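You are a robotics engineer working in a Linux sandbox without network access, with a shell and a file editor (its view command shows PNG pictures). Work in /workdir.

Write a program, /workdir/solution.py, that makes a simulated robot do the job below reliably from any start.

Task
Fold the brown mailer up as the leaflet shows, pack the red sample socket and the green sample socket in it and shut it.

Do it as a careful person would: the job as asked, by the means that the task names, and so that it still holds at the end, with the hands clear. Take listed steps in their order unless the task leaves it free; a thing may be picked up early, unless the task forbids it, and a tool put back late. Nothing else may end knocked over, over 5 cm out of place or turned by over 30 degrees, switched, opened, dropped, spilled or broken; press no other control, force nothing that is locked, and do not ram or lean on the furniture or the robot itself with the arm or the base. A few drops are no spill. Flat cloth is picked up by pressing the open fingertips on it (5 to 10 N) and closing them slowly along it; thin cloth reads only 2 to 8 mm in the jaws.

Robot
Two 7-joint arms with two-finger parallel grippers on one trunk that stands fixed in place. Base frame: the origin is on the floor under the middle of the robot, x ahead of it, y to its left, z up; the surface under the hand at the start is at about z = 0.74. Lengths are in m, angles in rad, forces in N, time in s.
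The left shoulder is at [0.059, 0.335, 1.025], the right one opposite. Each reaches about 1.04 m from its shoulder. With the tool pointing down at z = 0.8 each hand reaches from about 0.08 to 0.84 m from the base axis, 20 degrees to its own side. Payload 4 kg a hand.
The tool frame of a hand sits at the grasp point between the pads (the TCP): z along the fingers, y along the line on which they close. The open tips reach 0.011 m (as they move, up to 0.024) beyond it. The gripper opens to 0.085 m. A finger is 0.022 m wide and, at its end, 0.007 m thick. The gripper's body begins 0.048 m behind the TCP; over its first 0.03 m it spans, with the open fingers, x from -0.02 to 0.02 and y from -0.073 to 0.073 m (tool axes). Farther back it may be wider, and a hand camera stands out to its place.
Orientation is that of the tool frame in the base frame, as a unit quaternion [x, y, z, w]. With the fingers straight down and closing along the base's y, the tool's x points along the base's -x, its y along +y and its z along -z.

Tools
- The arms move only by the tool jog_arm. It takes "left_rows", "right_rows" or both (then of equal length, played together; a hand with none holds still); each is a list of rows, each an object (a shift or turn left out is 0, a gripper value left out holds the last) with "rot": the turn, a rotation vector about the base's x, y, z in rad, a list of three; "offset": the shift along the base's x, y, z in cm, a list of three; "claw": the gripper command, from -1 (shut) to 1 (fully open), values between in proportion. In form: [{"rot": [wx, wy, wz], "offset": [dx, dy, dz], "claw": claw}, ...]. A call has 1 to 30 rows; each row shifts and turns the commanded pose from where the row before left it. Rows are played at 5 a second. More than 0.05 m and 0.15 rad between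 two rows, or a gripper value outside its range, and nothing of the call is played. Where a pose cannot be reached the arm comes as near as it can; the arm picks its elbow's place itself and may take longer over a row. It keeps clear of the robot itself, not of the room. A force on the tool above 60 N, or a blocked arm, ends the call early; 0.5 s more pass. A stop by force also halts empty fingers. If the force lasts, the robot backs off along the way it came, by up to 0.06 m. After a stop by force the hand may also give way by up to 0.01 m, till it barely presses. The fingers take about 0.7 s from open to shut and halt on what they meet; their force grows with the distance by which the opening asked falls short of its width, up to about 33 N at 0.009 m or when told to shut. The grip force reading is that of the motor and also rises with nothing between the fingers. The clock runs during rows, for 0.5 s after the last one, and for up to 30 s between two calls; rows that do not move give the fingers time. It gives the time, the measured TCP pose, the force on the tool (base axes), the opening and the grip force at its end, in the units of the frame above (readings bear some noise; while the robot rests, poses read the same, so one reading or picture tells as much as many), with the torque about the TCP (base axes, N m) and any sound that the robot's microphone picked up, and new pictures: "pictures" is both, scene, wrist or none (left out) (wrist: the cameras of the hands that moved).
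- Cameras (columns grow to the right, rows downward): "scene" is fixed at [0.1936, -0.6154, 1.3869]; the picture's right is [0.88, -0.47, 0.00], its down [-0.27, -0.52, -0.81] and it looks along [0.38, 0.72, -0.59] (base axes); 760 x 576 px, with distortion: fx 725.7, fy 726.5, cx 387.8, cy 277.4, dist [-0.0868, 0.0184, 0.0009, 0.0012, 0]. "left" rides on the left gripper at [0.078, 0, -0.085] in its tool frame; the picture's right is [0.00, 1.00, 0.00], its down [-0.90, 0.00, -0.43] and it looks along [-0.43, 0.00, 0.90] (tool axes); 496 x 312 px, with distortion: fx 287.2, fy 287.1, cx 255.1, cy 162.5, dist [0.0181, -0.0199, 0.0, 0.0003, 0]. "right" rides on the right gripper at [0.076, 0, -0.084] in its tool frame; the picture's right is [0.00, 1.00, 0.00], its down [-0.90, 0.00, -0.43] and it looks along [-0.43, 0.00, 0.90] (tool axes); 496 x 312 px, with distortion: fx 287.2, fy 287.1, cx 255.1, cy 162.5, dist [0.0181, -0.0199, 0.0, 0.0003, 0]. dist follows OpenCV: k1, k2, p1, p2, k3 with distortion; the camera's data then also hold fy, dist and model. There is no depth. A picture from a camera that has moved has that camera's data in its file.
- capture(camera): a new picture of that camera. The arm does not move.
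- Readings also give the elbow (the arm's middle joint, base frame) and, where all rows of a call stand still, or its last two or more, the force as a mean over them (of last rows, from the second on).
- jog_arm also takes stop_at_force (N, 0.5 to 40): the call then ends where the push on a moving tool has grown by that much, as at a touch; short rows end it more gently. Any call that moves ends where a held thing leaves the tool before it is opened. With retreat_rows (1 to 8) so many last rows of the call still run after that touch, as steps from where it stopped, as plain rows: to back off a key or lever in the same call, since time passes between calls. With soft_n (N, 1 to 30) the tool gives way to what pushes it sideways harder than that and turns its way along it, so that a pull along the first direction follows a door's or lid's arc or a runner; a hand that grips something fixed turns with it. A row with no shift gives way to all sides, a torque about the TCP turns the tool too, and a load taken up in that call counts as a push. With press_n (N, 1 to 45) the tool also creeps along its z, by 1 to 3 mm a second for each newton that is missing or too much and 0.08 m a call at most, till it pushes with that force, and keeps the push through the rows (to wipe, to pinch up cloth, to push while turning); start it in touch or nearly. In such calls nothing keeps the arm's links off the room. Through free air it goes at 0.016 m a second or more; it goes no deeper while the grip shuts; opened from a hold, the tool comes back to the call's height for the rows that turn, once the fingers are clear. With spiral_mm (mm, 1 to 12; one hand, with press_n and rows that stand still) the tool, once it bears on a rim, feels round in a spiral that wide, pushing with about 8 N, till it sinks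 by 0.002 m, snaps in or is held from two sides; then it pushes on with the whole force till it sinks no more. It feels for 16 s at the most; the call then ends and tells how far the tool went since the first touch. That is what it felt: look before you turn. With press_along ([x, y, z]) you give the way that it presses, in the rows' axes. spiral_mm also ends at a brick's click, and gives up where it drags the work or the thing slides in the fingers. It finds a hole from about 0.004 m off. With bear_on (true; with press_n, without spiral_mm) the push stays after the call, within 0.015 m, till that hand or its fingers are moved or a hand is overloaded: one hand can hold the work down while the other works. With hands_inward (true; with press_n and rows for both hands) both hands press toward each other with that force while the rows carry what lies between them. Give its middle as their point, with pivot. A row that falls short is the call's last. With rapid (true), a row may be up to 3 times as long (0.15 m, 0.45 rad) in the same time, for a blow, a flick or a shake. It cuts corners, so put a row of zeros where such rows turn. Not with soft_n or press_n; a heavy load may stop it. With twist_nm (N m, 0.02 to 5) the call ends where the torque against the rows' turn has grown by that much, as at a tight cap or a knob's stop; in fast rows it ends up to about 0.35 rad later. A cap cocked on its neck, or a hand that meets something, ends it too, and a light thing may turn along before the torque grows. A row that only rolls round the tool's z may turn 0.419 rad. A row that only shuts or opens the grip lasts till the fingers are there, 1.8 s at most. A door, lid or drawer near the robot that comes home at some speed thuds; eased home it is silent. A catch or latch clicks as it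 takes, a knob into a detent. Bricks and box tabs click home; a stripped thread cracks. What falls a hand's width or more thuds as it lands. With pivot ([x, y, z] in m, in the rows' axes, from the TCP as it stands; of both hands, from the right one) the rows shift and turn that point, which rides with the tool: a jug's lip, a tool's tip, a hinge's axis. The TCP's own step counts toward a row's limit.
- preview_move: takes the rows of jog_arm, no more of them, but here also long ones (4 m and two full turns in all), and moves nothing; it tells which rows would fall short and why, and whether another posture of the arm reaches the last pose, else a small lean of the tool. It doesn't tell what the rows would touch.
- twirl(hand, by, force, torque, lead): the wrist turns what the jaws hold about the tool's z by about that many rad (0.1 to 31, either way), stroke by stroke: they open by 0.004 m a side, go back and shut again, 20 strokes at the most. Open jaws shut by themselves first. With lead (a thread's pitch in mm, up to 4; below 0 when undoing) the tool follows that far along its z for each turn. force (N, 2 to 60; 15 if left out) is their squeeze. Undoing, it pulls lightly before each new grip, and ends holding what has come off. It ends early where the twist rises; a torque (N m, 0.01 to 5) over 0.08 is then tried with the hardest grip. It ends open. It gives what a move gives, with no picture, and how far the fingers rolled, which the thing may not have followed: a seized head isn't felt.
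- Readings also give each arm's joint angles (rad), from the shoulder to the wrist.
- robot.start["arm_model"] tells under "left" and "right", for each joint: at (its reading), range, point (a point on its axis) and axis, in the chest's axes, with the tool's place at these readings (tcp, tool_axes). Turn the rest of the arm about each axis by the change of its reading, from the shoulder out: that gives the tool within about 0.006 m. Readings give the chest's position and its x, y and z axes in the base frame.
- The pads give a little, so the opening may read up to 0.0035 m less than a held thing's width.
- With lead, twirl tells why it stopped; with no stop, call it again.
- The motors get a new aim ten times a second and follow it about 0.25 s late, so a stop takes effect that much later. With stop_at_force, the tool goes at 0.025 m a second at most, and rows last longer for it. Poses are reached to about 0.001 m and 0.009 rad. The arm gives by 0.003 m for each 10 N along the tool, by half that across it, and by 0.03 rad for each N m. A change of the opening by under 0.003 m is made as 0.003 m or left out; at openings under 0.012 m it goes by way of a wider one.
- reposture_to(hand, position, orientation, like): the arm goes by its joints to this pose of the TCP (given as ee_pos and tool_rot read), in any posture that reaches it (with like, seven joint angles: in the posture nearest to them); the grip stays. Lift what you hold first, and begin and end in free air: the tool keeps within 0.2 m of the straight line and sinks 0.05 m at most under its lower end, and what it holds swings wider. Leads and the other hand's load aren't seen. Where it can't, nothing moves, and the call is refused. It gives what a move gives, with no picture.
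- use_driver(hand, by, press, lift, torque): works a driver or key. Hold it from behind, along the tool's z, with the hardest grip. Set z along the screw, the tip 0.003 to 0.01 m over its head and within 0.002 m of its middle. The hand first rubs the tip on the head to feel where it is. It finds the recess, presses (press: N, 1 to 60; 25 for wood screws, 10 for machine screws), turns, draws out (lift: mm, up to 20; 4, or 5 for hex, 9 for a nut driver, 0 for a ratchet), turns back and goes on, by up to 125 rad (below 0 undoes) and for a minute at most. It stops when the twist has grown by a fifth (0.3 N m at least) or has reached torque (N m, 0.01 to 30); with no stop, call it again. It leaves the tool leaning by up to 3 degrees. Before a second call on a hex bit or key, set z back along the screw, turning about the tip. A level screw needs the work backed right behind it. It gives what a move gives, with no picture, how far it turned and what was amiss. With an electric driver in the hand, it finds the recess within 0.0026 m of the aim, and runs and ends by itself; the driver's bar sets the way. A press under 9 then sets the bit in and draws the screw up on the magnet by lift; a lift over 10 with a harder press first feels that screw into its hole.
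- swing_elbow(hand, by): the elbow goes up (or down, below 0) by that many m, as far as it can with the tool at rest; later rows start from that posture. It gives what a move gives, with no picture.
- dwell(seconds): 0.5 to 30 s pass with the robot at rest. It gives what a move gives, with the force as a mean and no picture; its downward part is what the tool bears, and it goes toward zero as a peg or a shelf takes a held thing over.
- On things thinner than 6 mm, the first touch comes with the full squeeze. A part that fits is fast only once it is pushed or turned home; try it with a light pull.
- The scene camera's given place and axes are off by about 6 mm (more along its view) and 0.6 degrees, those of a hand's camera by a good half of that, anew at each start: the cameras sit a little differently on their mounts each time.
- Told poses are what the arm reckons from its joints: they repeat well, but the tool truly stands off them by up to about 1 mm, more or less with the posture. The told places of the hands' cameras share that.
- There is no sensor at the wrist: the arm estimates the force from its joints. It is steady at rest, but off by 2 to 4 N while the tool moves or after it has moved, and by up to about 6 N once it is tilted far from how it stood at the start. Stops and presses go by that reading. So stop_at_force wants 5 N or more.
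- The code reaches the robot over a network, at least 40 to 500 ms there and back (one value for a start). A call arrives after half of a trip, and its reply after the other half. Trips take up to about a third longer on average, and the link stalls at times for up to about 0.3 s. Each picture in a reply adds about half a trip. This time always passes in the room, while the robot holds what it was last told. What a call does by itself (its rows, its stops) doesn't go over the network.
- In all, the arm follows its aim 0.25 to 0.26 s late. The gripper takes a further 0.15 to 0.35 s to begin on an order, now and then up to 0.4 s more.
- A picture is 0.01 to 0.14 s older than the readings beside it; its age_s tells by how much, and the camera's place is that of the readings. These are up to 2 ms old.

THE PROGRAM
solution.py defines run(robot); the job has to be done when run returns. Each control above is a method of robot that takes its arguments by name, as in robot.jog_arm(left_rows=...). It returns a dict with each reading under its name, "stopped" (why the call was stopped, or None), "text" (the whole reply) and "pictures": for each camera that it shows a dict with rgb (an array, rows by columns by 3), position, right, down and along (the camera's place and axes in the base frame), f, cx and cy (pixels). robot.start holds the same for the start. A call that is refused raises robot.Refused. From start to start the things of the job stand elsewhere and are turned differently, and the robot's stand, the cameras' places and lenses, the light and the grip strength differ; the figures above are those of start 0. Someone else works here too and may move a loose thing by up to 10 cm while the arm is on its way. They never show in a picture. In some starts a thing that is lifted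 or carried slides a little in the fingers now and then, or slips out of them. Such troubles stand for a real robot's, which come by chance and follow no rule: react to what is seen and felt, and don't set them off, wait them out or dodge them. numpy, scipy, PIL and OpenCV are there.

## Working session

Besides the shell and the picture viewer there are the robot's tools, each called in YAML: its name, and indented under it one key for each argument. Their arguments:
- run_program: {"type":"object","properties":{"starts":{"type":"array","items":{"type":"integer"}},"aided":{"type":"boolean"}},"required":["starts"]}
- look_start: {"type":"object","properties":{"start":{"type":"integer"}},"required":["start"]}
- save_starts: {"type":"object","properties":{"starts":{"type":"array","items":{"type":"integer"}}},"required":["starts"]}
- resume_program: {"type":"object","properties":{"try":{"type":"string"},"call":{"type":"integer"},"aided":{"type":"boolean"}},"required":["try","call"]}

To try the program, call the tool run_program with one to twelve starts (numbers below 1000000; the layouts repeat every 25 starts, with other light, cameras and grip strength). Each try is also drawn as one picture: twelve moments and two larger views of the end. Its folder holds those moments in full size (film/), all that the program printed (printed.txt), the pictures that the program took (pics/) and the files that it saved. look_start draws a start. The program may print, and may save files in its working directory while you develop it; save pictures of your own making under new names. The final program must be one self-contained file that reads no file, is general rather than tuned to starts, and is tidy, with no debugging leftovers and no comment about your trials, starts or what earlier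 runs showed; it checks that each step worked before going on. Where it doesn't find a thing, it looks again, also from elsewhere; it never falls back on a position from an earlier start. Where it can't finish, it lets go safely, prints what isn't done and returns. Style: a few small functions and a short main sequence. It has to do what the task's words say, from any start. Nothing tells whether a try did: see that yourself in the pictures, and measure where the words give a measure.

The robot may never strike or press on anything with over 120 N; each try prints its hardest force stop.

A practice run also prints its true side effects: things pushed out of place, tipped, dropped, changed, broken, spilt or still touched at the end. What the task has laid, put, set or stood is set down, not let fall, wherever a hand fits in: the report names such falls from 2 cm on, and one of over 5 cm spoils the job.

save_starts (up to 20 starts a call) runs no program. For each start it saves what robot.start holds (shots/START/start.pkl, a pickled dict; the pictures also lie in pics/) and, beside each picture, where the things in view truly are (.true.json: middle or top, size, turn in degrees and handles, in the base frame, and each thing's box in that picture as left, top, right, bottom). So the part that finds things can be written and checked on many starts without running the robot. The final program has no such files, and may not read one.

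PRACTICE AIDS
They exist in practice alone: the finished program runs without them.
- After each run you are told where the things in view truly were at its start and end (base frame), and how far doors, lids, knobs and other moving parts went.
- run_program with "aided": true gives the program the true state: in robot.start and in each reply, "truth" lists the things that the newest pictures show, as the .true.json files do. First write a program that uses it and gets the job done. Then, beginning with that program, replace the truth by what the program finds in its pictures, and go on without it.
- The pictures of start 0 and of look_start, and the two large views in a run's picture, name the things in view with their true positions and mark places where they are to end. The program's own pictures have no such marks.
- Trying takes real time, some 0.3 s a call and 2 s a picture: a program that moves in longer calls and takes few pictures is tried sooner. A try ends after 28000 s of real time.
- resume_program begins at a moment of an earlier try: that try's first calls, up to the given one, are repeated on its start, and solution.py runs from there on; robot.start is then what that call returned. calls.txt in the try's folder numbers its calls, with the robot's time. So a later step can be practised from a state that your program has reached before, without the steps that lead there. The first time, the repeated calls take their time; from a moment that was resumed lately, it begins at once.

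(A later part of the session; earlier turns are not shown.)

```bash
cd /workdir; cat runs/049_start184/log.txt | cut -c1-260 | head -120
```

```text
#168  t=429 r(-10,150,340) F(1,-1,-0) j-99,84,95 M(0,0,1|-1,0) front=82 Lbe=86 Lfe=85 Linner=9 Louter=38 lid=2 Rinner=8 
     []
NOTE reposture [-32, 17, -33, 102, -12, 64, -6] [-19, 55, -95, 92, 49, 73, 91]
#171 front t=444 r(-56,52,36) F(0,-3,-0) j3,46,-134 M(0,0,1|-1,0) back=82 Rbe=86 Rfe=84 Router=38 
     [('back', 82.0)]
#172 grip0 t=446 r(-56,52,35) F(1,-3,-0) j3,45,-134 o2.9 M(-2,0,2|0,0) front=90 
     [('back', 81.0)]
#173 front t=446 r(-56,52,34) F(0,-3,2) j3,45,-134 o2.9 M(-3,0,1|0,0) 
     [('back', 81.0)]
#174 lid_back t=453 l(69,95,124) F(1,-0,-2) j-64,52,101 M(-3,0,2|0,0) back=80 Router=36 
     [('back', 79.5)]
#175 grip0 t=454 l(69,92,123) F(0,-1,-2) j-64,52,101 o2.9 M(-2,0,1|0,0) lid=5 
     [('back', 79.9)]
#176 lid_back t=456 l(61,94,126) F(2,-3,-3) j-64,52,102 o2.9 M(-3,1,2|0,1) back=84 lid=0 
     [('back', 84.0)]
#177 grip30 t=457 l(62,95,126) F(0,-1,-1) j-64,52,102 M(-2,-1,2|0,0) 
     [('back', 83.1)]
#178 lid_back t=458 l(62,171,160) F(1,-0,-2) j-65,65,101 M(-2,0,1|0,0) 
     [('back', 82.7)]
#179 back_wal t=464 l(55,94,125) F(-0,1,-3) j-66,48,105 M(-2,0,1|0,0) 
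     [('back', 85.4)]
#180 back_wal t=469 l(-15,200,175) F(1,1,0) j-87,63,148 M(-3,0,2|0,0) 
     [('back', 83.3)]
#181 side_wal t=472 l(-20,119,92) F(0,1,-0) j-79,44,146 M(-3,0,2|0,0) Lbe=89 Lfe=89 Linner=12 Louter=86 Lwalltop=5 
     [('back', 82.7)]
#182 side_wal t=475 l(-20,72,60) F(0,0,2) j-69,34,131 M(-3,0,2|0,0) Linner=21 Louter=89 Lwalltop=69 
     [('back', 82.6)]
#183 wait t=478 M(-2,0,2|0,0) back=82 
     [('back', 81.8)]
#184 _side_wa t=480 l(-19,80,17) F(1,-1,2) j-50,45,107 M(-3,0,2|0,0) Linner=75 Lwalltop=82 
     [('back', 81.9)]
#185 _side_wa t=482 l(-20,91,20) F(1,-5,-1) j-51,45,109 o9.1 M(-3,1,2|0,0) Linner=111 Lwalltop=69 
     [('back', 82.0)]
#186 grip28 t=483 l(-20,92,21) F(1,-1,1) j-51,46,109 M(-3,-1,2|0,0) 
     [('back', 81.9)]
#187 _side_wa t=485 l(-20,92,111) F(1,0,-0) j-61,57,119 M(-3,0,2|0,0) 
     [('back', 81.9)]
#188 side_wal t=485 l(-15,89,109) F(1,-0,1) j-61,57,119 M(-3,0,2|0,0) 
     []
#189 grip0 t=487 l(-15,89,109) F(0,-0,1) j-61,58,119 M(-3,0,2|0,0) Lbe=86 Lfe=86 Linner=63 Louter=50 Lwalltop=43 
     []
#190 side_wal t=489 l(-15,85,74) F(-2,-1,28) j-57,52,115 M(-3,0,2|0,0) Lbe=93 Linner=72 Louter=53 
     []
#191 wait t=491 M(-3,0,2|0,0) 
     []
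#192 side_wal t=492 l(-15,89,120) F(1,-1,-0) j-62,58,120 M(-3,0,2|0,0) Lbe=86 Linner=63 Louter=50 
     []
#194 back_wal t=502 l(55,95,125) F(-1,-0,-2) j-61,48,112 M(-3,0,2|0,0) back=84 
     [('back', 84.3)]
#195 back_wal t=507 l(-15,201,175) F(3,0,-0) j-81,59,155 M(-3,0,2|0,0) back=80 
     [('back', 80.3)]
#196 side_wal t=509 l(-15,88,110) F(1,0,2) j-58,55,120 M(-3,0,2|0,0) 
     []
#197 grip0 t=510 l(-15,88,102) F(1,1,2) j-58,55,120 M(-3,0,1|0,0) 
     []
#198 side_wal t=512 l(-15,84,74) F(-6,-2,36) j-55,50,117 M(-3,0,1|0,0) Lbe=95 Linner=74 Louter=53 
     []
#199 wait t=514 M(-3,0,2|0,0) Lbe=99 
     []
#200 side_wal t=516 l(-15,89,120) F(1,-1,0) j-59,57,122 M(-3,0,2|0,0) Lbe=86 Linner=63 Louter=50 
     []
#201 ront_go t=517 r(-55,52,36) F(-1,-2,1) j3,46,-134 o2.9 M(-3,0,3|0,1) 
     []
#202 grip28 t=518 r(-55,52,37) F(-1,-2,1) j3,46,-134 M(-3,0,1|0,0) front=85 
     []
#203 ront_go t=520 r(-65,170,101) F(0,-0,0) j3,46,-125 M(-3,0,1|0,0) 
     []
#204  t=524 l(-10,150,250) F(-0,0,-0) j-78,64,140 r(-10,150,250) F(1,-1,-0) j-22,57,-32 M(-3,0,1|0,0) 
     []
#207  t=530 l(-10,150,250) F(1,-1,-0) j-31,64,-5 r(-10,150,249) F(3,-1,-1) j-67,59,115 M(-3,0,1|0,0) 
     []
LOOK #209 lock L NOT (453,111,2) e(1,-1,0.0) back=78/? Louter=50/50 Lwalltop=61/43 Linner=45/63 Rwalltop=9/1 [85,78,3]
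  truth Lbe=86 Lfe=85 Linner=63 Louter=50 Lwalltop=43 Rbe=86 Rfe=84 Rinner=8
DONE t=530
```

```bash
cd /workdir; cat dev/steps.py
```

```text
# ---------------------------------------------------------------- folding


HALF_X, HALF_Y = 54.0, 93.3


class Crease:
    """A panel that points along `flat` from a point on its crease and folds toward `toward`."""

    def __init__(self, point, flat, toward):
        self.point, self.flat, self.toward = np.array(point, float), flat, toward

    def along(self, angle):
        return self.flat * cos(angle) + self.toward * sin(angle)

    def face(self, angle, reach, turn, lean_x, lean_y, step=14):
        """The fingertips against the panel's outside."""
        normal = self.along(angle - 90)
        return against(self.point + reach * self.along(angle) + 1.5 * normal, normal, turn, lean_x, lean_y, 0, step)

    def edge(self, angle, reach, squeeze, turn, under=2.0, lean_y=0, step=14):
        """The fingers' side against the panel's cut edge, their tips by `under` below it."""
        corner = self.point + reach * self.along(angle) - squeeze * self.along(angle / 2) - under * Z
        return against(corner, self.flat, turn, 0, lean_y, step=step)


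def between(angle, table):
    """Reads the rows {angle: values} of a table at any angle."""
    return [np.interp(angle, list(table), column) for column in zip(*table.values())]


def hold(hands, side, x, y, turn, lean_x, lean_y, gap=0, force=30, aside=0):
    """Sets the fingertips on the flat card and presses on it. They come down `aside` from there along x."""
    x, y, z = against(np.array([x, y, 3.0]), Z, turn, lean_x, lean_y, gap)[:3]
    hands.move({side: [at(turn=turn, lean_x=lean_x, lean_y=lean_y, gap=gap), at(x + aside, y, z + 120)]})
    hands.move({side: [at(z=z + 45), at(x, z=z + 8, step=20), at(z=z - 0.3 * force, step=8)]})
    hands.bear_down(side, force)


LIFT_OFF = [at(z=18, step=10), at(z=120)]
LEAVE_FLOOR = [at(z=14, step=10), at(-30, z=48, step=20), at(z=120)]


def above(waypoint):
    return [at(None, None, None, *waypoint[3:7]), at(*waypoint[:2], 150), at(z=waypoint[2] + 10)]


def pry_up(hands, side, crease, reach, angle, turn, squeeze):
    """Drags a flat panel up by its cut edge and lets it spring back to a slant."""
    hands.move({side: [at(z=-6, step=6), at(*crease.edge(0, reach, squeeze, turn)[:2], -6, step=5)]})
    hands.move({side: [crease.edge(a, reach, squeeze, turn, step=step)
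                       for a, step in ((3, 2), (8, 4), (angle / 2, 7), (angle, 9))]})
    hands.move({side: [crease.edge(angle * 0.6, reach, -3, turn), crease.edge(angle * 0.25, reach, -10, turn),
                       crease.edge(0, reach, -10, turn, under=0)]})


def room(sockets, place, middle, half):
    """How near the sockets come to a rectangle on the mailer, if that lay at this place (x, y, yaw)."""
    offsets = spin(-place[2]).apply(np.array(sockets) - [*place[:2], 0])[:, :2]
    return np.linalg.norm(np.maximum(np.abs(offsets - middle) - half, 0), axis=1).min()


def wrist_span(side, place, wrist):
    """How far a wrist over the mailer would be from its shoulder, if the mailer lay at this place."""
    mirror = np.array([1, side, 1])
    return np.linalg.norm([*place[:2], TABLE] + spin(place[2]).apply(wrist * mirror) - SHOULDER * mirror)


def root_trouble(sockets, side, place):
    """How hard it is for a hand to get at the root of its wing, past the sockets."""
    span = wrist_span(side, place, (235, 104, 334))
    return 3 * max(0, 38 - room(sockets, place, (235, side * 104), (20, 40))) + max(0, span - 700) + span / 100


def flat_place(sockets, start):
    """The nearest place for the flat mailer that leaves the fingers room at its front edge and at a wing's root."""
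    def cost(place):
        turn = abs(place[2] - start[2])
        swept = max(0, 25 - room(sockets, place, (205, 0), (85, 77)))
        return min(root_trouble(sockets, side, place) for side in NAME) + 5 * swept + turn + 10 * (turn > 0)

    x = max(start[0], 205 + 123 * cos(start[2]))
    return min((np.r_[x, start[1], start[2] + turn] for turn in range(-24, 25, 3)), key=cost)


def drag_flat(hands, side, place):
    """Presses on the flat mailer's floor and drags it to another place."""
    hold(hands, side, 0, 0, 0, 0, 0, OPEN, 15)
    hands.place = place
    hands.move({side: [at(0, 0, turn=0, step=8)]})
    hands.move({side: LIFT_OFF})


def fold_front_wall(hands, side, angle, harder):
    """Drags the front wall up from the angle it has and presses it far over the floor, so that it springs back to upright."""
    wall = Crease((-HALF_X, 25, 1.5), -X, Z)
    drag = {12: (2, 13, 0), 16: (7, 15, 0), 30: (6, 20, 5), 50: (3, 20, 10), 85: (1, 14, 10)}

    def edge(angle):
        squeeze, under, lean_y = between(angle, drag)
        return wall.edge(angle, 69, squeeze, -180, under, lean_y, step=8)

    hold(hands, -side, 28, 25, 0, 22, 22, force=37)
    hands.move({side: above(wall.edge(0, 74, 0, -180))})
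    if angle < 12:
        pry_up(hands, side, wall, 69, 42, -180, 15 + harder)
    hands.move({side: [edge(a) for a in (12, 16, 23, 30, 40, 50, 65, 85)]})
    over = [wall.face(a, reach, -180, 0, 10) for a, reach in ((90, 57), (115, 59), (128, 63), (140, 68))]
    hands.move({side: over[1:] + [at(0, z=37 - harder * (angle > 70), step=6)]})
    hands.wait(5)
    hands.move({side: over[::-1] + [at(-90, z=58), at(z=120)]})
    hands.move({-side: LIFT_OFF})


def raise_back_wall(hands, side, harder):
    """Drags the back wall and the lid up by the root of a wing."""
    wall = Crease((HALF_X, 106, 1.5), X, Z)
    drag = {0: (6, 3, 0), 8: (6, 8, 0), 25: (4, 9, 15), 45: (2, 11, 28), 65: (0, 16, 30), 95: (0, 20, 30)}

    def edge(angle, slack=0):
        squeeze, under, lean_y = between(angle, drag)
        return wall.edge(angle, 160, squeeze - slack, -160, under, lean_y)

    hands.move({side: above(wall.edge(0, 169, 0, -160))})
    hold(hands, -side, -10, -10, -180, -10, 0, OPEN, 35)
    pry_up(hands, side, wall, 160, 30, -160, 10 + harder)
    hands.move({side: [edge(a) for a in (0, 3, 8, 16, 25, 35, 45, 55, 70, 83, 95)]})
    hands.wait(2)
    hands.move({side: [edge(70), edge(55), edge(40, 10), at(y=180, z=230)]})
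    hands.move({-side: LIFT_OFF})


def crease_back_wall(hands, side, harder):
    """Swings the lid over, slides down it and presses the back wall far over the floor."""
    wall = Crease((HALF_X, 10, 1.5), X, Z)
    swing = [wall.face(a, 218, -160, 0, 10, step=25) for a in (105, 120, 135, 147)]
    slide = [wall.face(a, reach, -160, 5, 10, step=20) for a, reach in ((145, 140), (140, 66))]
    hands.move({side: [at(250, 130, 230, -160, 0, 10, 0), at(y=10)]})
    hold(hands, -side, 0, 200, -170, 0, 14)
    hands.move({side: [wall.edge(a, 236, 0, -160, 20, 10) for a in (42, 55, 70, 90)] + swing + slide})
    hands.move({side: [wall.face(156 + harder, 66, -160, 5, 10, step=6)]})
    hands.wait(6)
    hands.move({side: (swing + slide)[::-1] + [wall.face(a, 218, -160, 0, 10, step=25) for a in (92, 75)] + [at(130, 200, 240)]})
    hands.move({-side: LIFT_OFF})


def hold_floor(hands, side):
    """Presses on the floor between the raised walls, which the hand's sides keep from falling inward."""
    hold(hands, side, -6, 46, 90, 0, 11, aside=-24)


def fold_ears(hands, side):
    back, front = Crease((58, 90, 0), Y, -X), Crease((-55, 90, 0), Y, X)
    rear = {0: (49, -8, 47), 55: (46, -12, 46), 100: (18, -10, 38), 145: (16, -16, 35)}
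    if hands.span(side, -63, 252) < 275:
        rear.update({55: (46, -8, 50), 100: (22, -4, 52), 145: (20, -6, 52)})
    fore = {0: (38, 5, 10), 55: (38, 5, 30), 100: (16, 6, 38), 145: (14, 8, 38)}

    def push(ear, angle, table):
        height, lean_x, lean_y = between(angle, table)
        return ear.face(angle, 41, -180, lean_x, lean_y) + np.r_[0, 0, height, np.zeros(5)]

    hands.move({side: [at(-5, 210, 200, -180, 0, 20, 0), at(88, 185, 150, -180, 3, 47)]})
    hold_floor(hands, -side)
    hands.move({side: [at(z=90), at(88, 133, 50), at(48, 133, 49, lean_x=-8, step=10)]})
    hands.move({side: [push(back, a, rear) for a in np.linspace(45, 146, 8)]})
    hands.wait(5)
    hands.move({side: [push(back, a, rear) for a in (120, 95, 70)] + [at(y=165, z=40)]})
    hands.move({side: [at(-88, 165, 40, lean_x=5, lean_y=10), at(-88, 124, 38)]})
    hands.move({side: [push(front, a, fore) for a in np.linspace(0, 146, 10)]})
    hands.wait(5)
    hands.move({side: [push(front, a, fore) for a in (120, 95, 70)] + [at(y=150, z=40), at(-5, 210, 150)]})
    hands.move({-side: LEAVE_FLOOR})


def finger(which, y, z, lean_y, gap, step=12, x=-19):
    """The waypoint that puts the gripping edge of the outer (1) or inner (-1) fingertip at y, z across a side wall."""
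    return at(x, y - which * gap / 2 * cos(lean_y), z + which * gap / 2 * sin(lean_y), -180, 0, lean_y, gap, step)


def raise_side_wall(hands, side, harder):
    """Drags the side flap up by its cut edge, first its end alone, and lets it spring back to a slant."""
    def edge(hinge, angle, squeeze, under, lean_y=6, step=14):
        reach = 236.5 - hinge - squeeze
        y, z = hinge + reach * cos(angle) - under * sin(lean_y), 1.5 + reach * sin(angle) - under * cos(lean_y)
        return finger(1, y, z, lean_y, OPEN, step, -3)

    hands.move({side: above(edge(168, 0, -9, 0))})
    hold_floor(hands, -side)
    hands.move({side: [edge(168, 0, -9, 6.5, step=6), edge(168, 0, 5 + harder, 6.5, step=5)]})
    hands.move({side: [edge(168, a, 6 + harder, 2, step=step) for a, step in ((6, 2), (20, 4), (42, 6))]})
    hands.move({side: [edge(168, 25, -4, 2), edge(168, 10, -10, 2), edge(168, 0, -10, 0)]})
    hands.move({side: [edge(HALF_Y, 0, 4, 1, 6, 5)]})
    hands.move({side: [edge(HALF_Y, 10, 5, 14, 10, 5), edge(HALF_Y, 22, 4, 20, 22, 8), edge(HALF_Y, 35, 3, 22, 35)]
                + [edge(HALF_Y, a, 2, 22, 40) for a in (50, 65, 80)]})
    hands.wait(2)
    hands.move({side: [edge(HALF_Y, 65, 0, 22, 40), edge(HALF_Y, 50, 0, 22, 40), edge(HALF_Y, 35, -15, 10, 35), at(y=200, z=165)]})
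    hands.move({-side: LEAVE_FLOOR})


def roll_side_wall(hands, side, angles):
    """One finger rolls the inner wall over while the other keeps the outer wall upright."""
    outer, top, inner = np.cumsum([angles[name, side] for name in ("outer", "top", "inner")])
    y, z = [69, 7, 67] @ np.array([(cos(a), sin(a)) for a in (outer, top, inner)]) + [HALF_Y, 0]
    if inner > 120:
        hands.move({side: [finger(1, 200, 130, 40, 70, 40), finger(1, 200, 30, 40, 70, 30), finger(1, 135, 42, 40, 70, 10),
                           finger(1, 100, 48, 40, 64, 8), finger(1, 97, 44, 30, 58, 8)]})
    else:
        hands.move({side: [finger(-1, y + 25, 165, 25, 10, 40), finger(-1, y + 25, z - 20, 25, 10, 30),
                           finger(-1, y - 10, z - 15, 30, 15, 20), finger(-1, min(y - 10, 150), 105, 40, 40, 20), finger(-1, 95, 112, 40, 64, 20)]})
        hands.move({side: [finger(-1, 68, 106, 40, 64, 8), finger(-1, 49, 89, 40, 64, 8), finger(1, 97, 44, 30, 58, 8)]})
    hands.wait(2)


def pinch_side_wall(hands, side):
    """Pinches the inner wall down over the ears, until its tabs catch."""
    hands.move({side: [finger(1, *row, 8) for row in ((97, 44, 30, 58), (97, 40, 28, 44), (97, 35, 19, 37), (97, 24, 7, 34), (97, 17, 0, 33))]})
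    hands.move({side: [finger(1, *row, 8) for row in ((96, 18, 0, 26), (96, 20, 0, 19), (95, 21, 0, 13), (93, 20, 0, 3))] + [at(), at()]})
    hands.grip(side, max(28, hands.opening(side) + 12))
    hands.move({side: [at(z=45, step=10), at(z=110)]})


def seat_side_wall(hands, side, depth):
    """Presses on the wall's top to drive its tabs into their slots."""
    hands.move({side: [at(-15, 89, 110, -180, 0, 0)]})
    hands.grip(side, 0)
    hands.move({side: [at(z=80), at(z=depth, step=4)]})
    hands.wait(1.5)
    hands.move({side: [at(z=80, step=10), at(z=120)]})


TO_WING = [at(y=190, z=190), at(60, 190, 190, -90, 0, 68, 70)]


def lean_lid_back(hands, side, angles):
    """Takes a wing and tilts the lid back, so that the wings will not hang over the rising side walls."""
    def grip(back, lid, gap=0, y=95, step=10):
        wall, tilt = Crease((HALF_X, y, 1.5), X, Z), 90 - back - lid
        return at(*wall.point + 69 * wall.along(back) + 55 * wall.along(back + lid), 0.67 * tilt - 90, 0.48 * tilt, 68, gap, step)

    hands.move({side: TO_WING + [grip(angles["back"], angles["lid"], 50, y, 25) for y in (165, 95)]})
    hands.grip(side, 0)
    hands.move({side: [grip(90, -8), grip(91, -18), at(), grip(87, -2)]})
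    hands.grip(side, 30)
    hands.move({side: [at(y=170, z=160)]})


def push_back_wall(hands, side):
    """Pushes the back wall upright by a wing and lets it go slowly, so that it stays there."""
    hands.move({side: TO_WING + [at(y=165, z=125), at(y=95, step=25), at(12, step=8), at(), at(36, step=3), at(55, step=10)]})
    hands.move({side: [at(y=200, z=175), at(-15, turn=-180, lean_y=25)]})


def lock_side_wall(hands, side, angles):
    """The ears must not stand high under the wall's top, so the front and back walls are set upright first."""
    hold_front(hands, -side, 52)
    if angles["lid"] > 2:
        lean_lid_back(hands, side, angles)
    push_back_wall(hands, side)
    roll_side_wall(hands, side, angles)
    pinch_side_wall(hands, side)
    seat_side_wall(hands, side, 62)
    if hands.heard.count("click") < 2:
        push_back_wall(hands, side)
        seat_side_wall(hands, side, 59)
    let_front_go(hands, -side)


# ---------------------------------------------------------------- shutting

LID = Crease((HALF_X, 0, 70.5), Z, -X)


def hold_front(hands, side, y=10):
    hands.move({side: [at(-66, 170, 150, 90, 0, 0, 40), at(z=105), at(y=y), at(z=66, step=20), at(-54.5, z=36, step=14)]})
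    if not 1 < hands.grip(side, 0) < 6:
        raise Failed("the front wall is not in the fingers")
    hands.move({side: [at(z=33)]})


def let_front_go(hands, side):
    hands.move({side: [at(z=36)]})
    hands.grip(side, 28)
    hands.move({side: [at(-58, z=80), at(-64, z=100), at(y=170, gap=0)]})


def best_place(sockets, start):
    """The nearest place for the half-folded mailer where both arms can lean beside it and no socket is in the way."""
    def cost(place):
        cramped = sum(max(0, 300 - wrist_span(side, place, wrist)) for side in NAME for wrist in ((0, 370, 285), (-63, 252, 285)))
        askew = max(0, abs(place[2] - place[1] / 15) - 8)
        aside = max(0, abs(place[1]) - 115)
        return cramped + 2 * askew + 2 * aside + np.abs(place - start) @ [0.05, 0.3, 0.2] + 10 * np.any(place != start)

    def clear(place):
        return all(room(sockets, start + (place - start) * part, (0, 0), (55, 240)) > 52 for part in (0.5, 0.75, 1))

    places = [np.r_[start[0] + x, y, start[2] + yaw] for x in range(0, 141, 10) for yaw in range(-36, 37, 3)
              for y in np.linspace(start[1], np.clip(start[1], -115, 115), 3)]
    return min([start, *filter(clear, places)], key=cost)


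def slide_box(hands, side, place):
    """Takes the mailer by its front wall and slides it to another place."""
    hold_front(hands, side)
    hands.move({side: [at(z=36)]})
    hands.place = place
    hands.move({side: [at(-54.5, 10, 36, 90, 0, 0, step=10)]})
    let_front_go(hands, side)


def fold_flap(hands, side):
    """Takes the tuck flap by its side and rolls it over, not too far: its spring is what keeps the lid shut."""
    flap = Crease((55.5, 0, 175.5), Z, -X)

    def grip(angle, y, gap, step=12):
        x, _, z = flap.point + 29 * flap.along(angle)
        return at(x, y, z, -90 - angle, 0, 90, gap, step)

    hold_front(hands, -side)
    hands.move({side: [grip(0, 160, 34, 40), grip(0, 52, 34, 25)]})
    hands.grip(side, 0)
    hands.move({side: [grip(a, 52, 0) for a in np.linspace(0, 96, 13)]})
    hands.move({side: [grip(a, 52, 0) for a in np.linspace(96, 48, 7)]})
    hands.grip(side, 30)
    hands.move({side: [at(y=170)]})
    let_front_go(hands, -side)


def fold_wing(hands, side):
    """Sweeps a wing round and pinches it against the lid, so that it springs back to a right angle."""
    def tip(x, y, gap, step=14):
        return at(x + gap / 2, y, 128, -90, 0, 68, gap, step)

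    hold_front(hands, -side)
    hands.move({side: [at(50, 190, 180, -90, 0, 68, 70), tip(75, 170, 70, 40), tip(75, 122, 70, 30)]})
    hands.move({side: [tip(60, 120, 70), tip(40, 110, 70), tip(24, 92, 70), tip(20, 74, 70), tip(20, 60, 60), tip(26, 48, 40)]})
    hands.move({side: [tip(40, 46, 18), tip(46, 46, 10)]})
    hands.wait(1)
    hands.move({side: [tip(30, 46, 40), tip(15, 60, 60), tip(10, 100, 70), at(y=170)]})
    let_front_go(hands, -side)


def lid_fork(angle, bend, reach, lean, gap=None):
    """One fingertip on the flap and one on the lid, with the lid and the flap bent so far."""
    flap = Crease(LID.point + 105 * LID.along(angle), Z, -X)
    front = flap.point + reach * flap.along(angle + bend) + 1.5 * flap.along(angle + bend - 90)
    across, normal = X * cos(lean) - Z * sin(lean), LID.along(angle - 90)
    gap = gap or (1.5 + (LID.point - front) @ normal) / (across @ normal)
    x, _, z = front + across * gap / 2
    return at(x, 10, z, -90, lean, 0, gap, 12)


def shut_lid(hands, side):
    """Bends the flap in with one finger while the other brings the lid down."""
    hands.move({side: [at(55, 170, 240, -90, 0, 0, 70)],
                -side: [at(-5, 190, 200, 90, 0, 28, 70), at(y=110, z=100), at(y=95, z=82), at(z=58, step=7)]})
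    hands.move({side: [at(y=10)] + [lid_fork(*row) for row in ((0, 46, 50, 0, 70), (0, 68, 50, 0, 70), (0, 90, 50, 0, 64), (3, 116, 49, 0))]})
    hands.move({side: [lid_fork(*row) for row in ((20, 116, 48, 0), (35, 117, 47, -5), (48, 117, 46, -10), (54, 117, 44, -15), (61, 116, 40, -15))]})
    hands.move({side: [lid_fork(68, 113, 32, -15)]})
    hands.move({side: [at(-40, z=86, lean_x=-3, gap=OPEN, step=6)]})
    hands.move({side: [at(-46, z=74, step=5), at(-48, z=62, step=4)]})
    hands.wait(5)
    hands.move({side: [at(z=80, step=6), at(z=140)]})
    hands.move({-side: [at(z=85, step=10), at(y=170, z=150)]})
```

```bash
cd /workdir; cat dev/core.py; cat dev/main.py; cat dev/pack.py
```

```text
from contextlib import suppress

import cv2
import numpy as np
from scipy.ndimage import binary_fill_holes
from scipy.spatial.transform import Rotation

LEFT, RIGHT = 1, -1
NAME = {LEFT: "left", RIGHT: "right"}
FIELDS = ("x", "y", "z", "turn", "lean_x", "lean_y", "gap")
OPEN = 85.0
TABLE = 740.0
X, Y, Z = np.eye(3)
SHOULDER = np.array([59.0, 335.0, 1025.0])
POSTURE = np.array([-5, 24, -48, 84, 20, 70, 145])


class Failed(Exception):
    """A step did not work."""


def sin(degrees):
    return np.sin(np.radians(degrees))


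def cos(degrees):
    return np.cos(np.radians(degrees))


def spin(degrees):
    return Rotation.from_euler("z", degrees, degrees=True)


def attitude(turn, lean_x, lean_y):
    """Fingers down, the camera's side turned from x, the wrist leaning toward x and y."""
    lean = Rotation.from_rotvec([-lean_y, lean_x, 0], degrees=True)
    return lean * spin(turn) * Rotation.from_quat([1, 0, 0, 0])


def finger_length(gap):
    """How far the fingertips stand beyond the TCP at this opening."""
    return np.sqrt(57.5 ** 2 - (gap / 2 - 5.5) ** 2) - 33


def at(x=None, y=None, z=None, turn=None, lean_x=None, lean_y=None, gap=None, step=42):
    """A waypoint of the fingertips; what is left out stays. step is mm a row."""
    return np.array([x, y, z, turn, lean_x, lean_y, gap, step], float)


def against(point, normal, turn, lean_x, lean_y, gap=0, step=12):
    """The waypoint at which the fingertips' corner touches a face at this point."""
    axes = attitude(turn, lean_x, lean_y).as_matrix()[:, :2]
    facing = np.asarray(normal, float) @ axes
    tip = point + axes @ (np.clip(3 * facing, -1, 1) * [11, gap / 2 + 6.6])
    return at(*tip, turn, lean_x, lean_y, gap, step)


class Hands:
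    """Moves both hands in the mailer's frame, with y counted toward each hand's own side."""

    def __init__(self, robot):
        self.robot = robot
        self.state = dict(robot.start)
        self.origin = np.array([400.0, 0.0, TABLE])
        self.yaw = 0.0
        self.heard = ""
        self.gap = {side: self.opening(side) for side in NAME}
        self.goal = {side: self.measured(side) for side in NAME}
        self.aim = dict(self.goal)
        self.heading = {side: -side * 180.0 for side in NAME}

    @property
    def place(self):
        """The mailer's x, y and yaw."""
        return np.r_[self.origin[:2], self.yaw]

    @place.setter
    def place(self, place):
        self.origin[:2], self.yaw = place[:2], place[2]

    def measured(self, side):
        return (np.array(self.state[NAME[side] + "_ee_pos"]) * 1000,
                Rotation.from_quat(self.state[NAME[side] + "_tool_rot"]))

    def opening(self, side):
        return self.state[NAME[side] + "_opening"] * 1000

    def force(self, side):
        return spin(-self.yaw).apply(self.state[NAME[side] + "_ft_force"]) * [1, side, 1]

    def local(self, point, side=LEFT):
        """A point of the base frame in the mailer's frame."""
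        return spin(-self.yaw).apply(point - self.origin) * [1, side, 1]

    def span(self, side, x, y):
        """How far a place on the mailer lies from a shoulder, seen from above."""
        return np.linalg.norm((self.local(SHOULDER * [1, side, 1], side) - [x, y, 0])[:2])

    def to_base(self, side, pose):
        x, y, z, turn, lean_x, lean_y, gap = pose
        tool = spin(self.yaw) * attitude(side * turn, lean_x, side * lean_y)
        tip = self.origin + spin(self.yaw).apply([x, side * y, z])
        return tip - tool.apply([0, 0, finger_length(gap)]), tool

    def from_base(self, side, tcp, tool, gap):
        tip = self.local(tcp + tool.apply([0, 0, finger_length(gap)]), side)
        tool = spin(-self.yaw) * tool
        up = tool.apply([0, 0, -1])
        lean_x, lean_y = np.degrees(up[:2] / np.sinc(np.arccos(np.clip(up[2], -1, 1)) / np.pi))
        turn = (attitude(0, lean_x, lean_y).inv() * tool).as_rotvec(degrees=True)[2]
        last = self.heading[side] - self.yaw
        turn = last + (-turn - last + 180) % 360 - 180
        return np.array([*tip, side * turn, lean_x, side * lean_y, gap])

    def tip(self, side):
        return self.from_base(side, *self.measured(side), self.opening(side))

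    def within_reach(self, side, pose):
        """Leans the hand as far as it takes to keep the wrist at a distance that the arm can span."""
        pose = pose.copy()
        for _ in range(40):
            tcp, tool = self.to_base(side, pose)
            arm = tcp - tool.apply([0, 0, 310]) - SHOULDER * [1, side, 1]
            span = np.linalg.norm(arm)
            if 265 < span < 715:
                break
            outward = spin(-self.yaw).apply(arm)[:2] * [1, side] / np.linalg.norm(arm[:2])
            pose[4:6] += outward * np.sign(500 - span)
        return pose

    def rows(self, side, path):
        pose = self.from_base(side, *self.goal[side], self.gap[side])
        tcp, tool = self.aim[side]
        rows = []
        for waypoint in path:
            goal = self.within_reach(side, np.where(np.isnan(waypoint[:7]), pose, waypoint[:7]))
            change = goal - pose
            swing = np.linalg.norm(change[4:6]) + abs(change[3])
            count = int(np.ceil(max(np.linalg.norm(change[:3]) / waypoint[7], swing / 7.5, abs(change[6]) / 20, 1)))
            for i in range(1, count + 1):
                next_tcp, next_tool = self.to_base(side, pose + change * i / count)
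                rows.append({"offset": list((next_tcp - tcp) / 10),
                             "rot": list((next_tool * tool.inv()).as_rotvec()),
                             "claw": float(np.clip((pose[6] + change[6] * i / count) / OPEN * 2 - 1, -1, 1))})
                tcp, tool = next_tcp, next_tool
            pose = goal
        self.aim[side] = self.goal[side] = tcp, tool
        self.gap[side] = pose[6]
        self.heading[side] = side * pose[3] + self.yaw
        return rows

    def note(self, reply):
        self.state.update(reply)
        self.heard += reply["text"]

    def move(self, paths, **options):
        """Plays each hand's waypoints together; tells whether a touch that was asked for ended the move."""
        rows = {side: self.rows(side, path) for side, path in paths.items()}
        count = max(map(len, rows.values()))
        for first in range(0, count, 30):
            batch = {NAME[side] + "_rows": (own + [{}] * count)[first:min(first + 30, count)]
                     for side, own in rows.items()}
            self.note(self.robot.jog_arm(**batch, **options))
            stopped = self.state["stopped"]
            if stopped or "out of reach" in self.state["text"]:
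                self.settle(*NAME)
                if stopped and "left the tool" in stopped:
                    return self.move({side: self.remainder(side, path) for side, path in paths.items()}, **options)
                if stopped and options:
                    return True
                raise Failed(stopped or "a hand cannot reach its place")
        for side in paths:
            if self.tip(side)[2] > 100 and np.linalg.norm(self.force(side)) < 7:
                self.aim[side] = self.measured(side)
        return False

    def remainder(self, side, path):
        """The waypoints that still lie ahead of a hand that was stopped on its way."""
        places = [self.tip(side)[:3]]
        for waypoint in path:
            places.append(np.where(np.isnan(waypoint[:3]), places[-1], waypoint[:3]))
        return path[np.argmin(np.linalg.norm(places[1:] - places[0], axis=1)):]

    def back_off(self):
        """Loosens the grip of the hands that are down at the work and draws them back along their fingers."""
        self.settle(*NAME)
        low = [side for side in NAME if self.tip(side)[2] < 215]
        for side in low:
            self.grip(side, min(self.opening(side) + 16, OPEN))
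        for side in low:
            tip = self.tip(side)
            back = attitude(*tip[3:6]).apply([0, 0, -1])
            with suppress(Failed):
                self.move({side: [at(*tip[:3] + 110 * back, step=20)]})
        self.ready()

    def grip(self, side, gap):
        """Opens or shuts the fingers where they are and tells their opening once they have stopped."""
        self.gap[side] = gap
        for _ in range(3):
            before = self.opening(side)
            self.note(self.robot.jog_arm(**{NAME[side] + "_rows": [{"claw": gap / OPEN * 2 - 1}]}))
            if self.state["stopped"]:
                self.settle(*NAME)
            if self.opening(side) > gap - 4 and (before < gap or self.opening(side) < before - 2):
                break
        return self.opening(side)

    def bear_down(self, side, force):
        """Deepens a hand's press until it bears on the work with this force."""
        for _ in range(4):
            missing = force - self.force(side)[2]
            if missing < 4:
                return
            depth = self.from_base(side, *self.goal[side], self.gap[side])[2]
            self.move({side: [at(z=depth - min(missing / 2.4, 9), step=6)]})
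        if self.force(side)[2] < force / 2:
            raise Failed("the hand found nothing to press on")

    def ready(self):
        """Brings an arm whose joints have wound up back to its usual posture, high above the work."""
        for side in sorted(NAME, key=lambda side: -side * self.aim[side][0][1]):
            usual = np.r_[POSTURE[:6], -25 - side * self.heading[side]]
            if np.abs(np.degrees(self.state[NAME[side] + "_joint angles"]) - usual).max() > 50:
                with suppress(Failed):
                    self.move({side: [at(z=340)]})
                self.note(self.robot.reposture_to(hand=NAME[side], position=[0.45, side * 0.24, 1.11],
                                                  orientation=[0, 1, 0, 0], like=list(np.radians(POSTURE))))
                self.heading[side] = -side * 180.0
                self.settle(side)
                if self.tip(side)[1] < 150:
                    with suppress(Failed):
                        self.move({side: [at(-10, 190, turn=-150)]})

    def settle(self, *sides):
        """Takes the measured pose of hands that are free as their aim."""
        for side in sides:
            self.aim[side] = self.goal[side] = self.measured(side)

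    def wait(self, seconds):
        self.note(self.robot.dwell(seconds=seconds))


# ---------------------------------------------------------------- the job


def attempt(hands, eyes, step, expected, done=None):
    """Takes a step and looks at the result, up to four times. step is told how often it has been tried."""
    for tried in range(4):
        hands.ready()
        try:
            step(tried)
        except Failed as trouble:
            print("A step broke off:", trouble)
            hands.back_off()
        folded = eyes.check(expected)
        if done() if done else folded:
            return
    raise Failed("four tries did not do it")


def farther_hand(hands, x, y):
    return max(NAME, key=lambda side: hands.span(side, x, y))


def find_sockets(eyes):
    return [eyes.find_socket(colour) for colour in COLOURS]


def shift(hands, eyes, mover, place):
    """Brings the mailer to a handier place, if it isn't there. The work goes on wherever it ends."""
    def there():
        return np.all(np.abs(hands.place - place) < [7, 7, 2.9])

    with suppress(Failed):
        if not there():
            attempt(hands, eyes, lambda tried: mover(hands, farther_hand(hands, -54, 10), place), {}, there)


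def find_things(hands, eyes):
    hands.ready()
    eyes.find_mailer()
    shift(hands, eyes, drag_flat, flat_place(find_sockets(eyes), hands.place))


def fold_front(hands, eyes):
    side = farther_hand(hands, -134, 25)
    attempt(hands, eyes, lambda tried: fold_front_wall(hands, side, eyes.angles["front"], 2 * tried), {"front": 86},
            lambda: eyes.angles["front"] > 81)


def fold_back(hands, eyes):
    sockets = find_sockets(eyes)
    side = min(NAME, key=lambda side: root_trouble(sockets, side, hands.place))
    attempt(hands, eyes, lambda tried: raise_back_wall(hands, side, 2 * tried), {"back": 42})
    attempt(hands, eyes, lambda tried: crease_back_wall(hands, side, 3 * tried), {"back": 86},
            lambda: eyes.angles["back"] > 83)


def fold_all_ears(hands, eyes):
    shift(hands, eyes, slide_box, best_place(find_sockets(eyes), hands.place))
    for side in NAME:
        attempt(hands, eyes, lambda tried: fold_ears(hands, side), {("front ear", side): 84, ("back ear", side): 84})


def fold_sides(hands, eyes):
    for side in (RIGHT, LEFT):
        attempt(hands, eyes, lambda tried: raise_side_wall(hands, side, 2 * tried), {("outer", side): 39})
    for side in NAME:
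        upright = ["front", "back"] + [(name, side) for name in ("outer", "top", "inner", "front ear", "back ear")]
        hands.heard = ""
        attempt(hands, eyes, lambda tried: lock_side_wall(hands, side, eyes.angles), dict.fromkeys(upright, 88),
                lambda: hands.heard.count("click") >= 2 and eyes.angles["outer", side] > 80)


def pack_sockets(hands, eyes):
    slot = LEFT if hands.local(eyes.find_socket("red"))[1] > hands.local(eyes.find_socket("green"))[1] else RIGHT
    for colour, slot in zip(COLOURS, (slot, -slot)):
        attempt(hands, eyes, lambda tried: pack_socket(hands, eyes, colour, slot), {},
                lambda: np.all(np.abs(hands.local(eyes.find_socket(colour), slot)[:2] - [0, SLOT_Y]) < [22, 16]))


def shut_mailer(hands, eyes):
    x, y, _ = hands.origin
    if abs(hands.yaw) > 8 or x < 410 or abs(y) > 100:
        shift(hands, eyes, slide_box, np.r_[max(x, 420), np.clip(y, -95, 95), 0])
    attempt(hands, eyes, lambda tried: fold_flap(hands, LEFT if hands.origin[1] < 0 else RIGHT), {"flap": 46})
    for side in NAME:
        attempt(hands, eyes, lambda tried: fold_wing(hands, side), {("wing", side): 95})
    shut_lid(hands, RIGHT)
    if not eyes.check({"lid": 91, "flap": 88}) or eyes.angles["lid"] < 84:
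        raise Failed("the lid is not down")


STAGES = {"finding the mailer": find_things, "the front wall": fold_front, "the back wall": fold_back,
          "the ears": fold_all_ears, "the side walls": fold_sides, "packing the sockets": pack_sockets,
          "shutting the lid": shut_mailer}


# ---------------------------------------------------------------- packing

COLOURS = ("red", "green")
SLOT_Y = 36.0
GRIP_Z, HOVER_Z, CARRY_Z, LOOK_Z = 30.0, 72.0, 125.0, 200.0


def grip_pose(hands, side, socket, crosswise):
    """The way to take a socket, across its width or else its length, that keeps the hand's camera clear of the lid."""
    x, y, _ = hands.local(np.r_[socket[:2], TABLE], side)
    turn = (side * (socket[2] - hands.yaw) + 90 * crosswise + 190) % 180 - 190

    def cost(pose):
        camera = pose[:2] + 105 * np.array([cos(pose[3]), sin(pose[3])])
        room = np.linalg.norm(np.maximum(np.abs(camera - [70, 0]) - [25, 142], 0))
        strain = np.linalg.norm(hands.within_reach(side, pose) - pose)
        return max(0, 55 - room) + strain + abs(pose[3] - hands.tip(side)[3]) / 15

    return min((np.r_[x, y, GRIP_Z + 8 * crosswise, t, 8 * cos(t), 8 * sin(t), 70] for t in (turn, turn + 180) if t < 135), key=cost)


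def straddle_socket(hands, eyes, side, colour):
    """Comes down over a socket in stages and looks again at each, until it stands between the fingers.

    Tells whether it had to come crosswise, because something beside the socket was in the way."""
    pose, height, crosswise = np.r_[hands.local(eyes.find_socket(colour), side), -165, 0, 0, OPEN], LOOK_Z, False
    for _ in range(12):
        hands.move({side: [at(z=max(hands.tip(side)[2], height)), at(*pose[:2], height, *pose[3:]), at()]})
        socket = eyes.sight(side, colour)
        if socket is None and height == LOOK_Z:
            break
        if socket is None:
            height = LOOK_Z
            continue
        aim, pose = pose, grip_pose(hands, side, socket, crosswise)
        if height == LOOK_Z or np.linalg.norm((pose - aim)[:4]) > 15:
            height = CARRY_Z
        elif height == CARRY_Z:
            height = HOVER_Z
        else:
            blocked = hands.move({side: [at(*pose[:2], HOVER_Z - 5, *pose[3:]), at(*pose), at()]}, stop_at_force=8)
            stayed = eyes.still_there(side, colour, socket)
            if stayed and not blocked:
                return crosswise
            height, crosswise = LOOK_Z, stayed != crosswise
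    raise Failed(f"the fingers did not get round the {colour} socket")


def holding(hands, side):
    return 44 < hands.opening(side) < 60


def carry(hands, side, path, **options):
    """Moves a socket and makes sure that it is still in the fingers."""
    touched = hands.move({side: path}, **options)
    if not holding(hands, side):
        raise Failed("the socket is not in the fingers")
    return touched


def pack_socket(hands, eyes, colour, slot):
    """Sets a socket down in the box's left or right half, or beside the box to take it anew if it would not fit."""
    side = LEFT if hands.local(eyes.find_socket(colour))[1] > 0 else RIGHT
    crosswise = straddle_socket(hands, eyes, side, colour)
    x, y, _, turn, lean_x, lean_y, _ = hands.tip(side)
    lean = max(lean_x * cos(turn) + lean_y * sin(turn), 4)
    beside = at(-5, 215, step=30)
    hands.grip(side, 36)
    try:
        carry(hands, side, [at(z=45, step=10), at(z=CARRY_Z, step=30)])
        if x > 50 or y > 85:
            carry(hands, side, [at(y=max(y, 215), step=30), beside])
        if not crosswise:
            carry(hands, side, [at(turn=-180, lean_x=-lean, lean_y=0), at(0, side * slot * SLOT_Y, step=30), at(z=110)])
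        if crosswise or carry(hands, side, [at(z=GRIP_Z + 22)], stop_at_force=10):
            carry(hands, side, [at(z=CARRY_Z, step=20), beside])
    finally:
        if holding(hands, side):
            hands.move({side: [at(z=GRIP_Z - 12, step=4)]}, stop_at_force=8)
            hands.grip(side, hands.opening(side) + 10)
    hands.move({side: [at(z=CARRY_Z, step=20)]})
```

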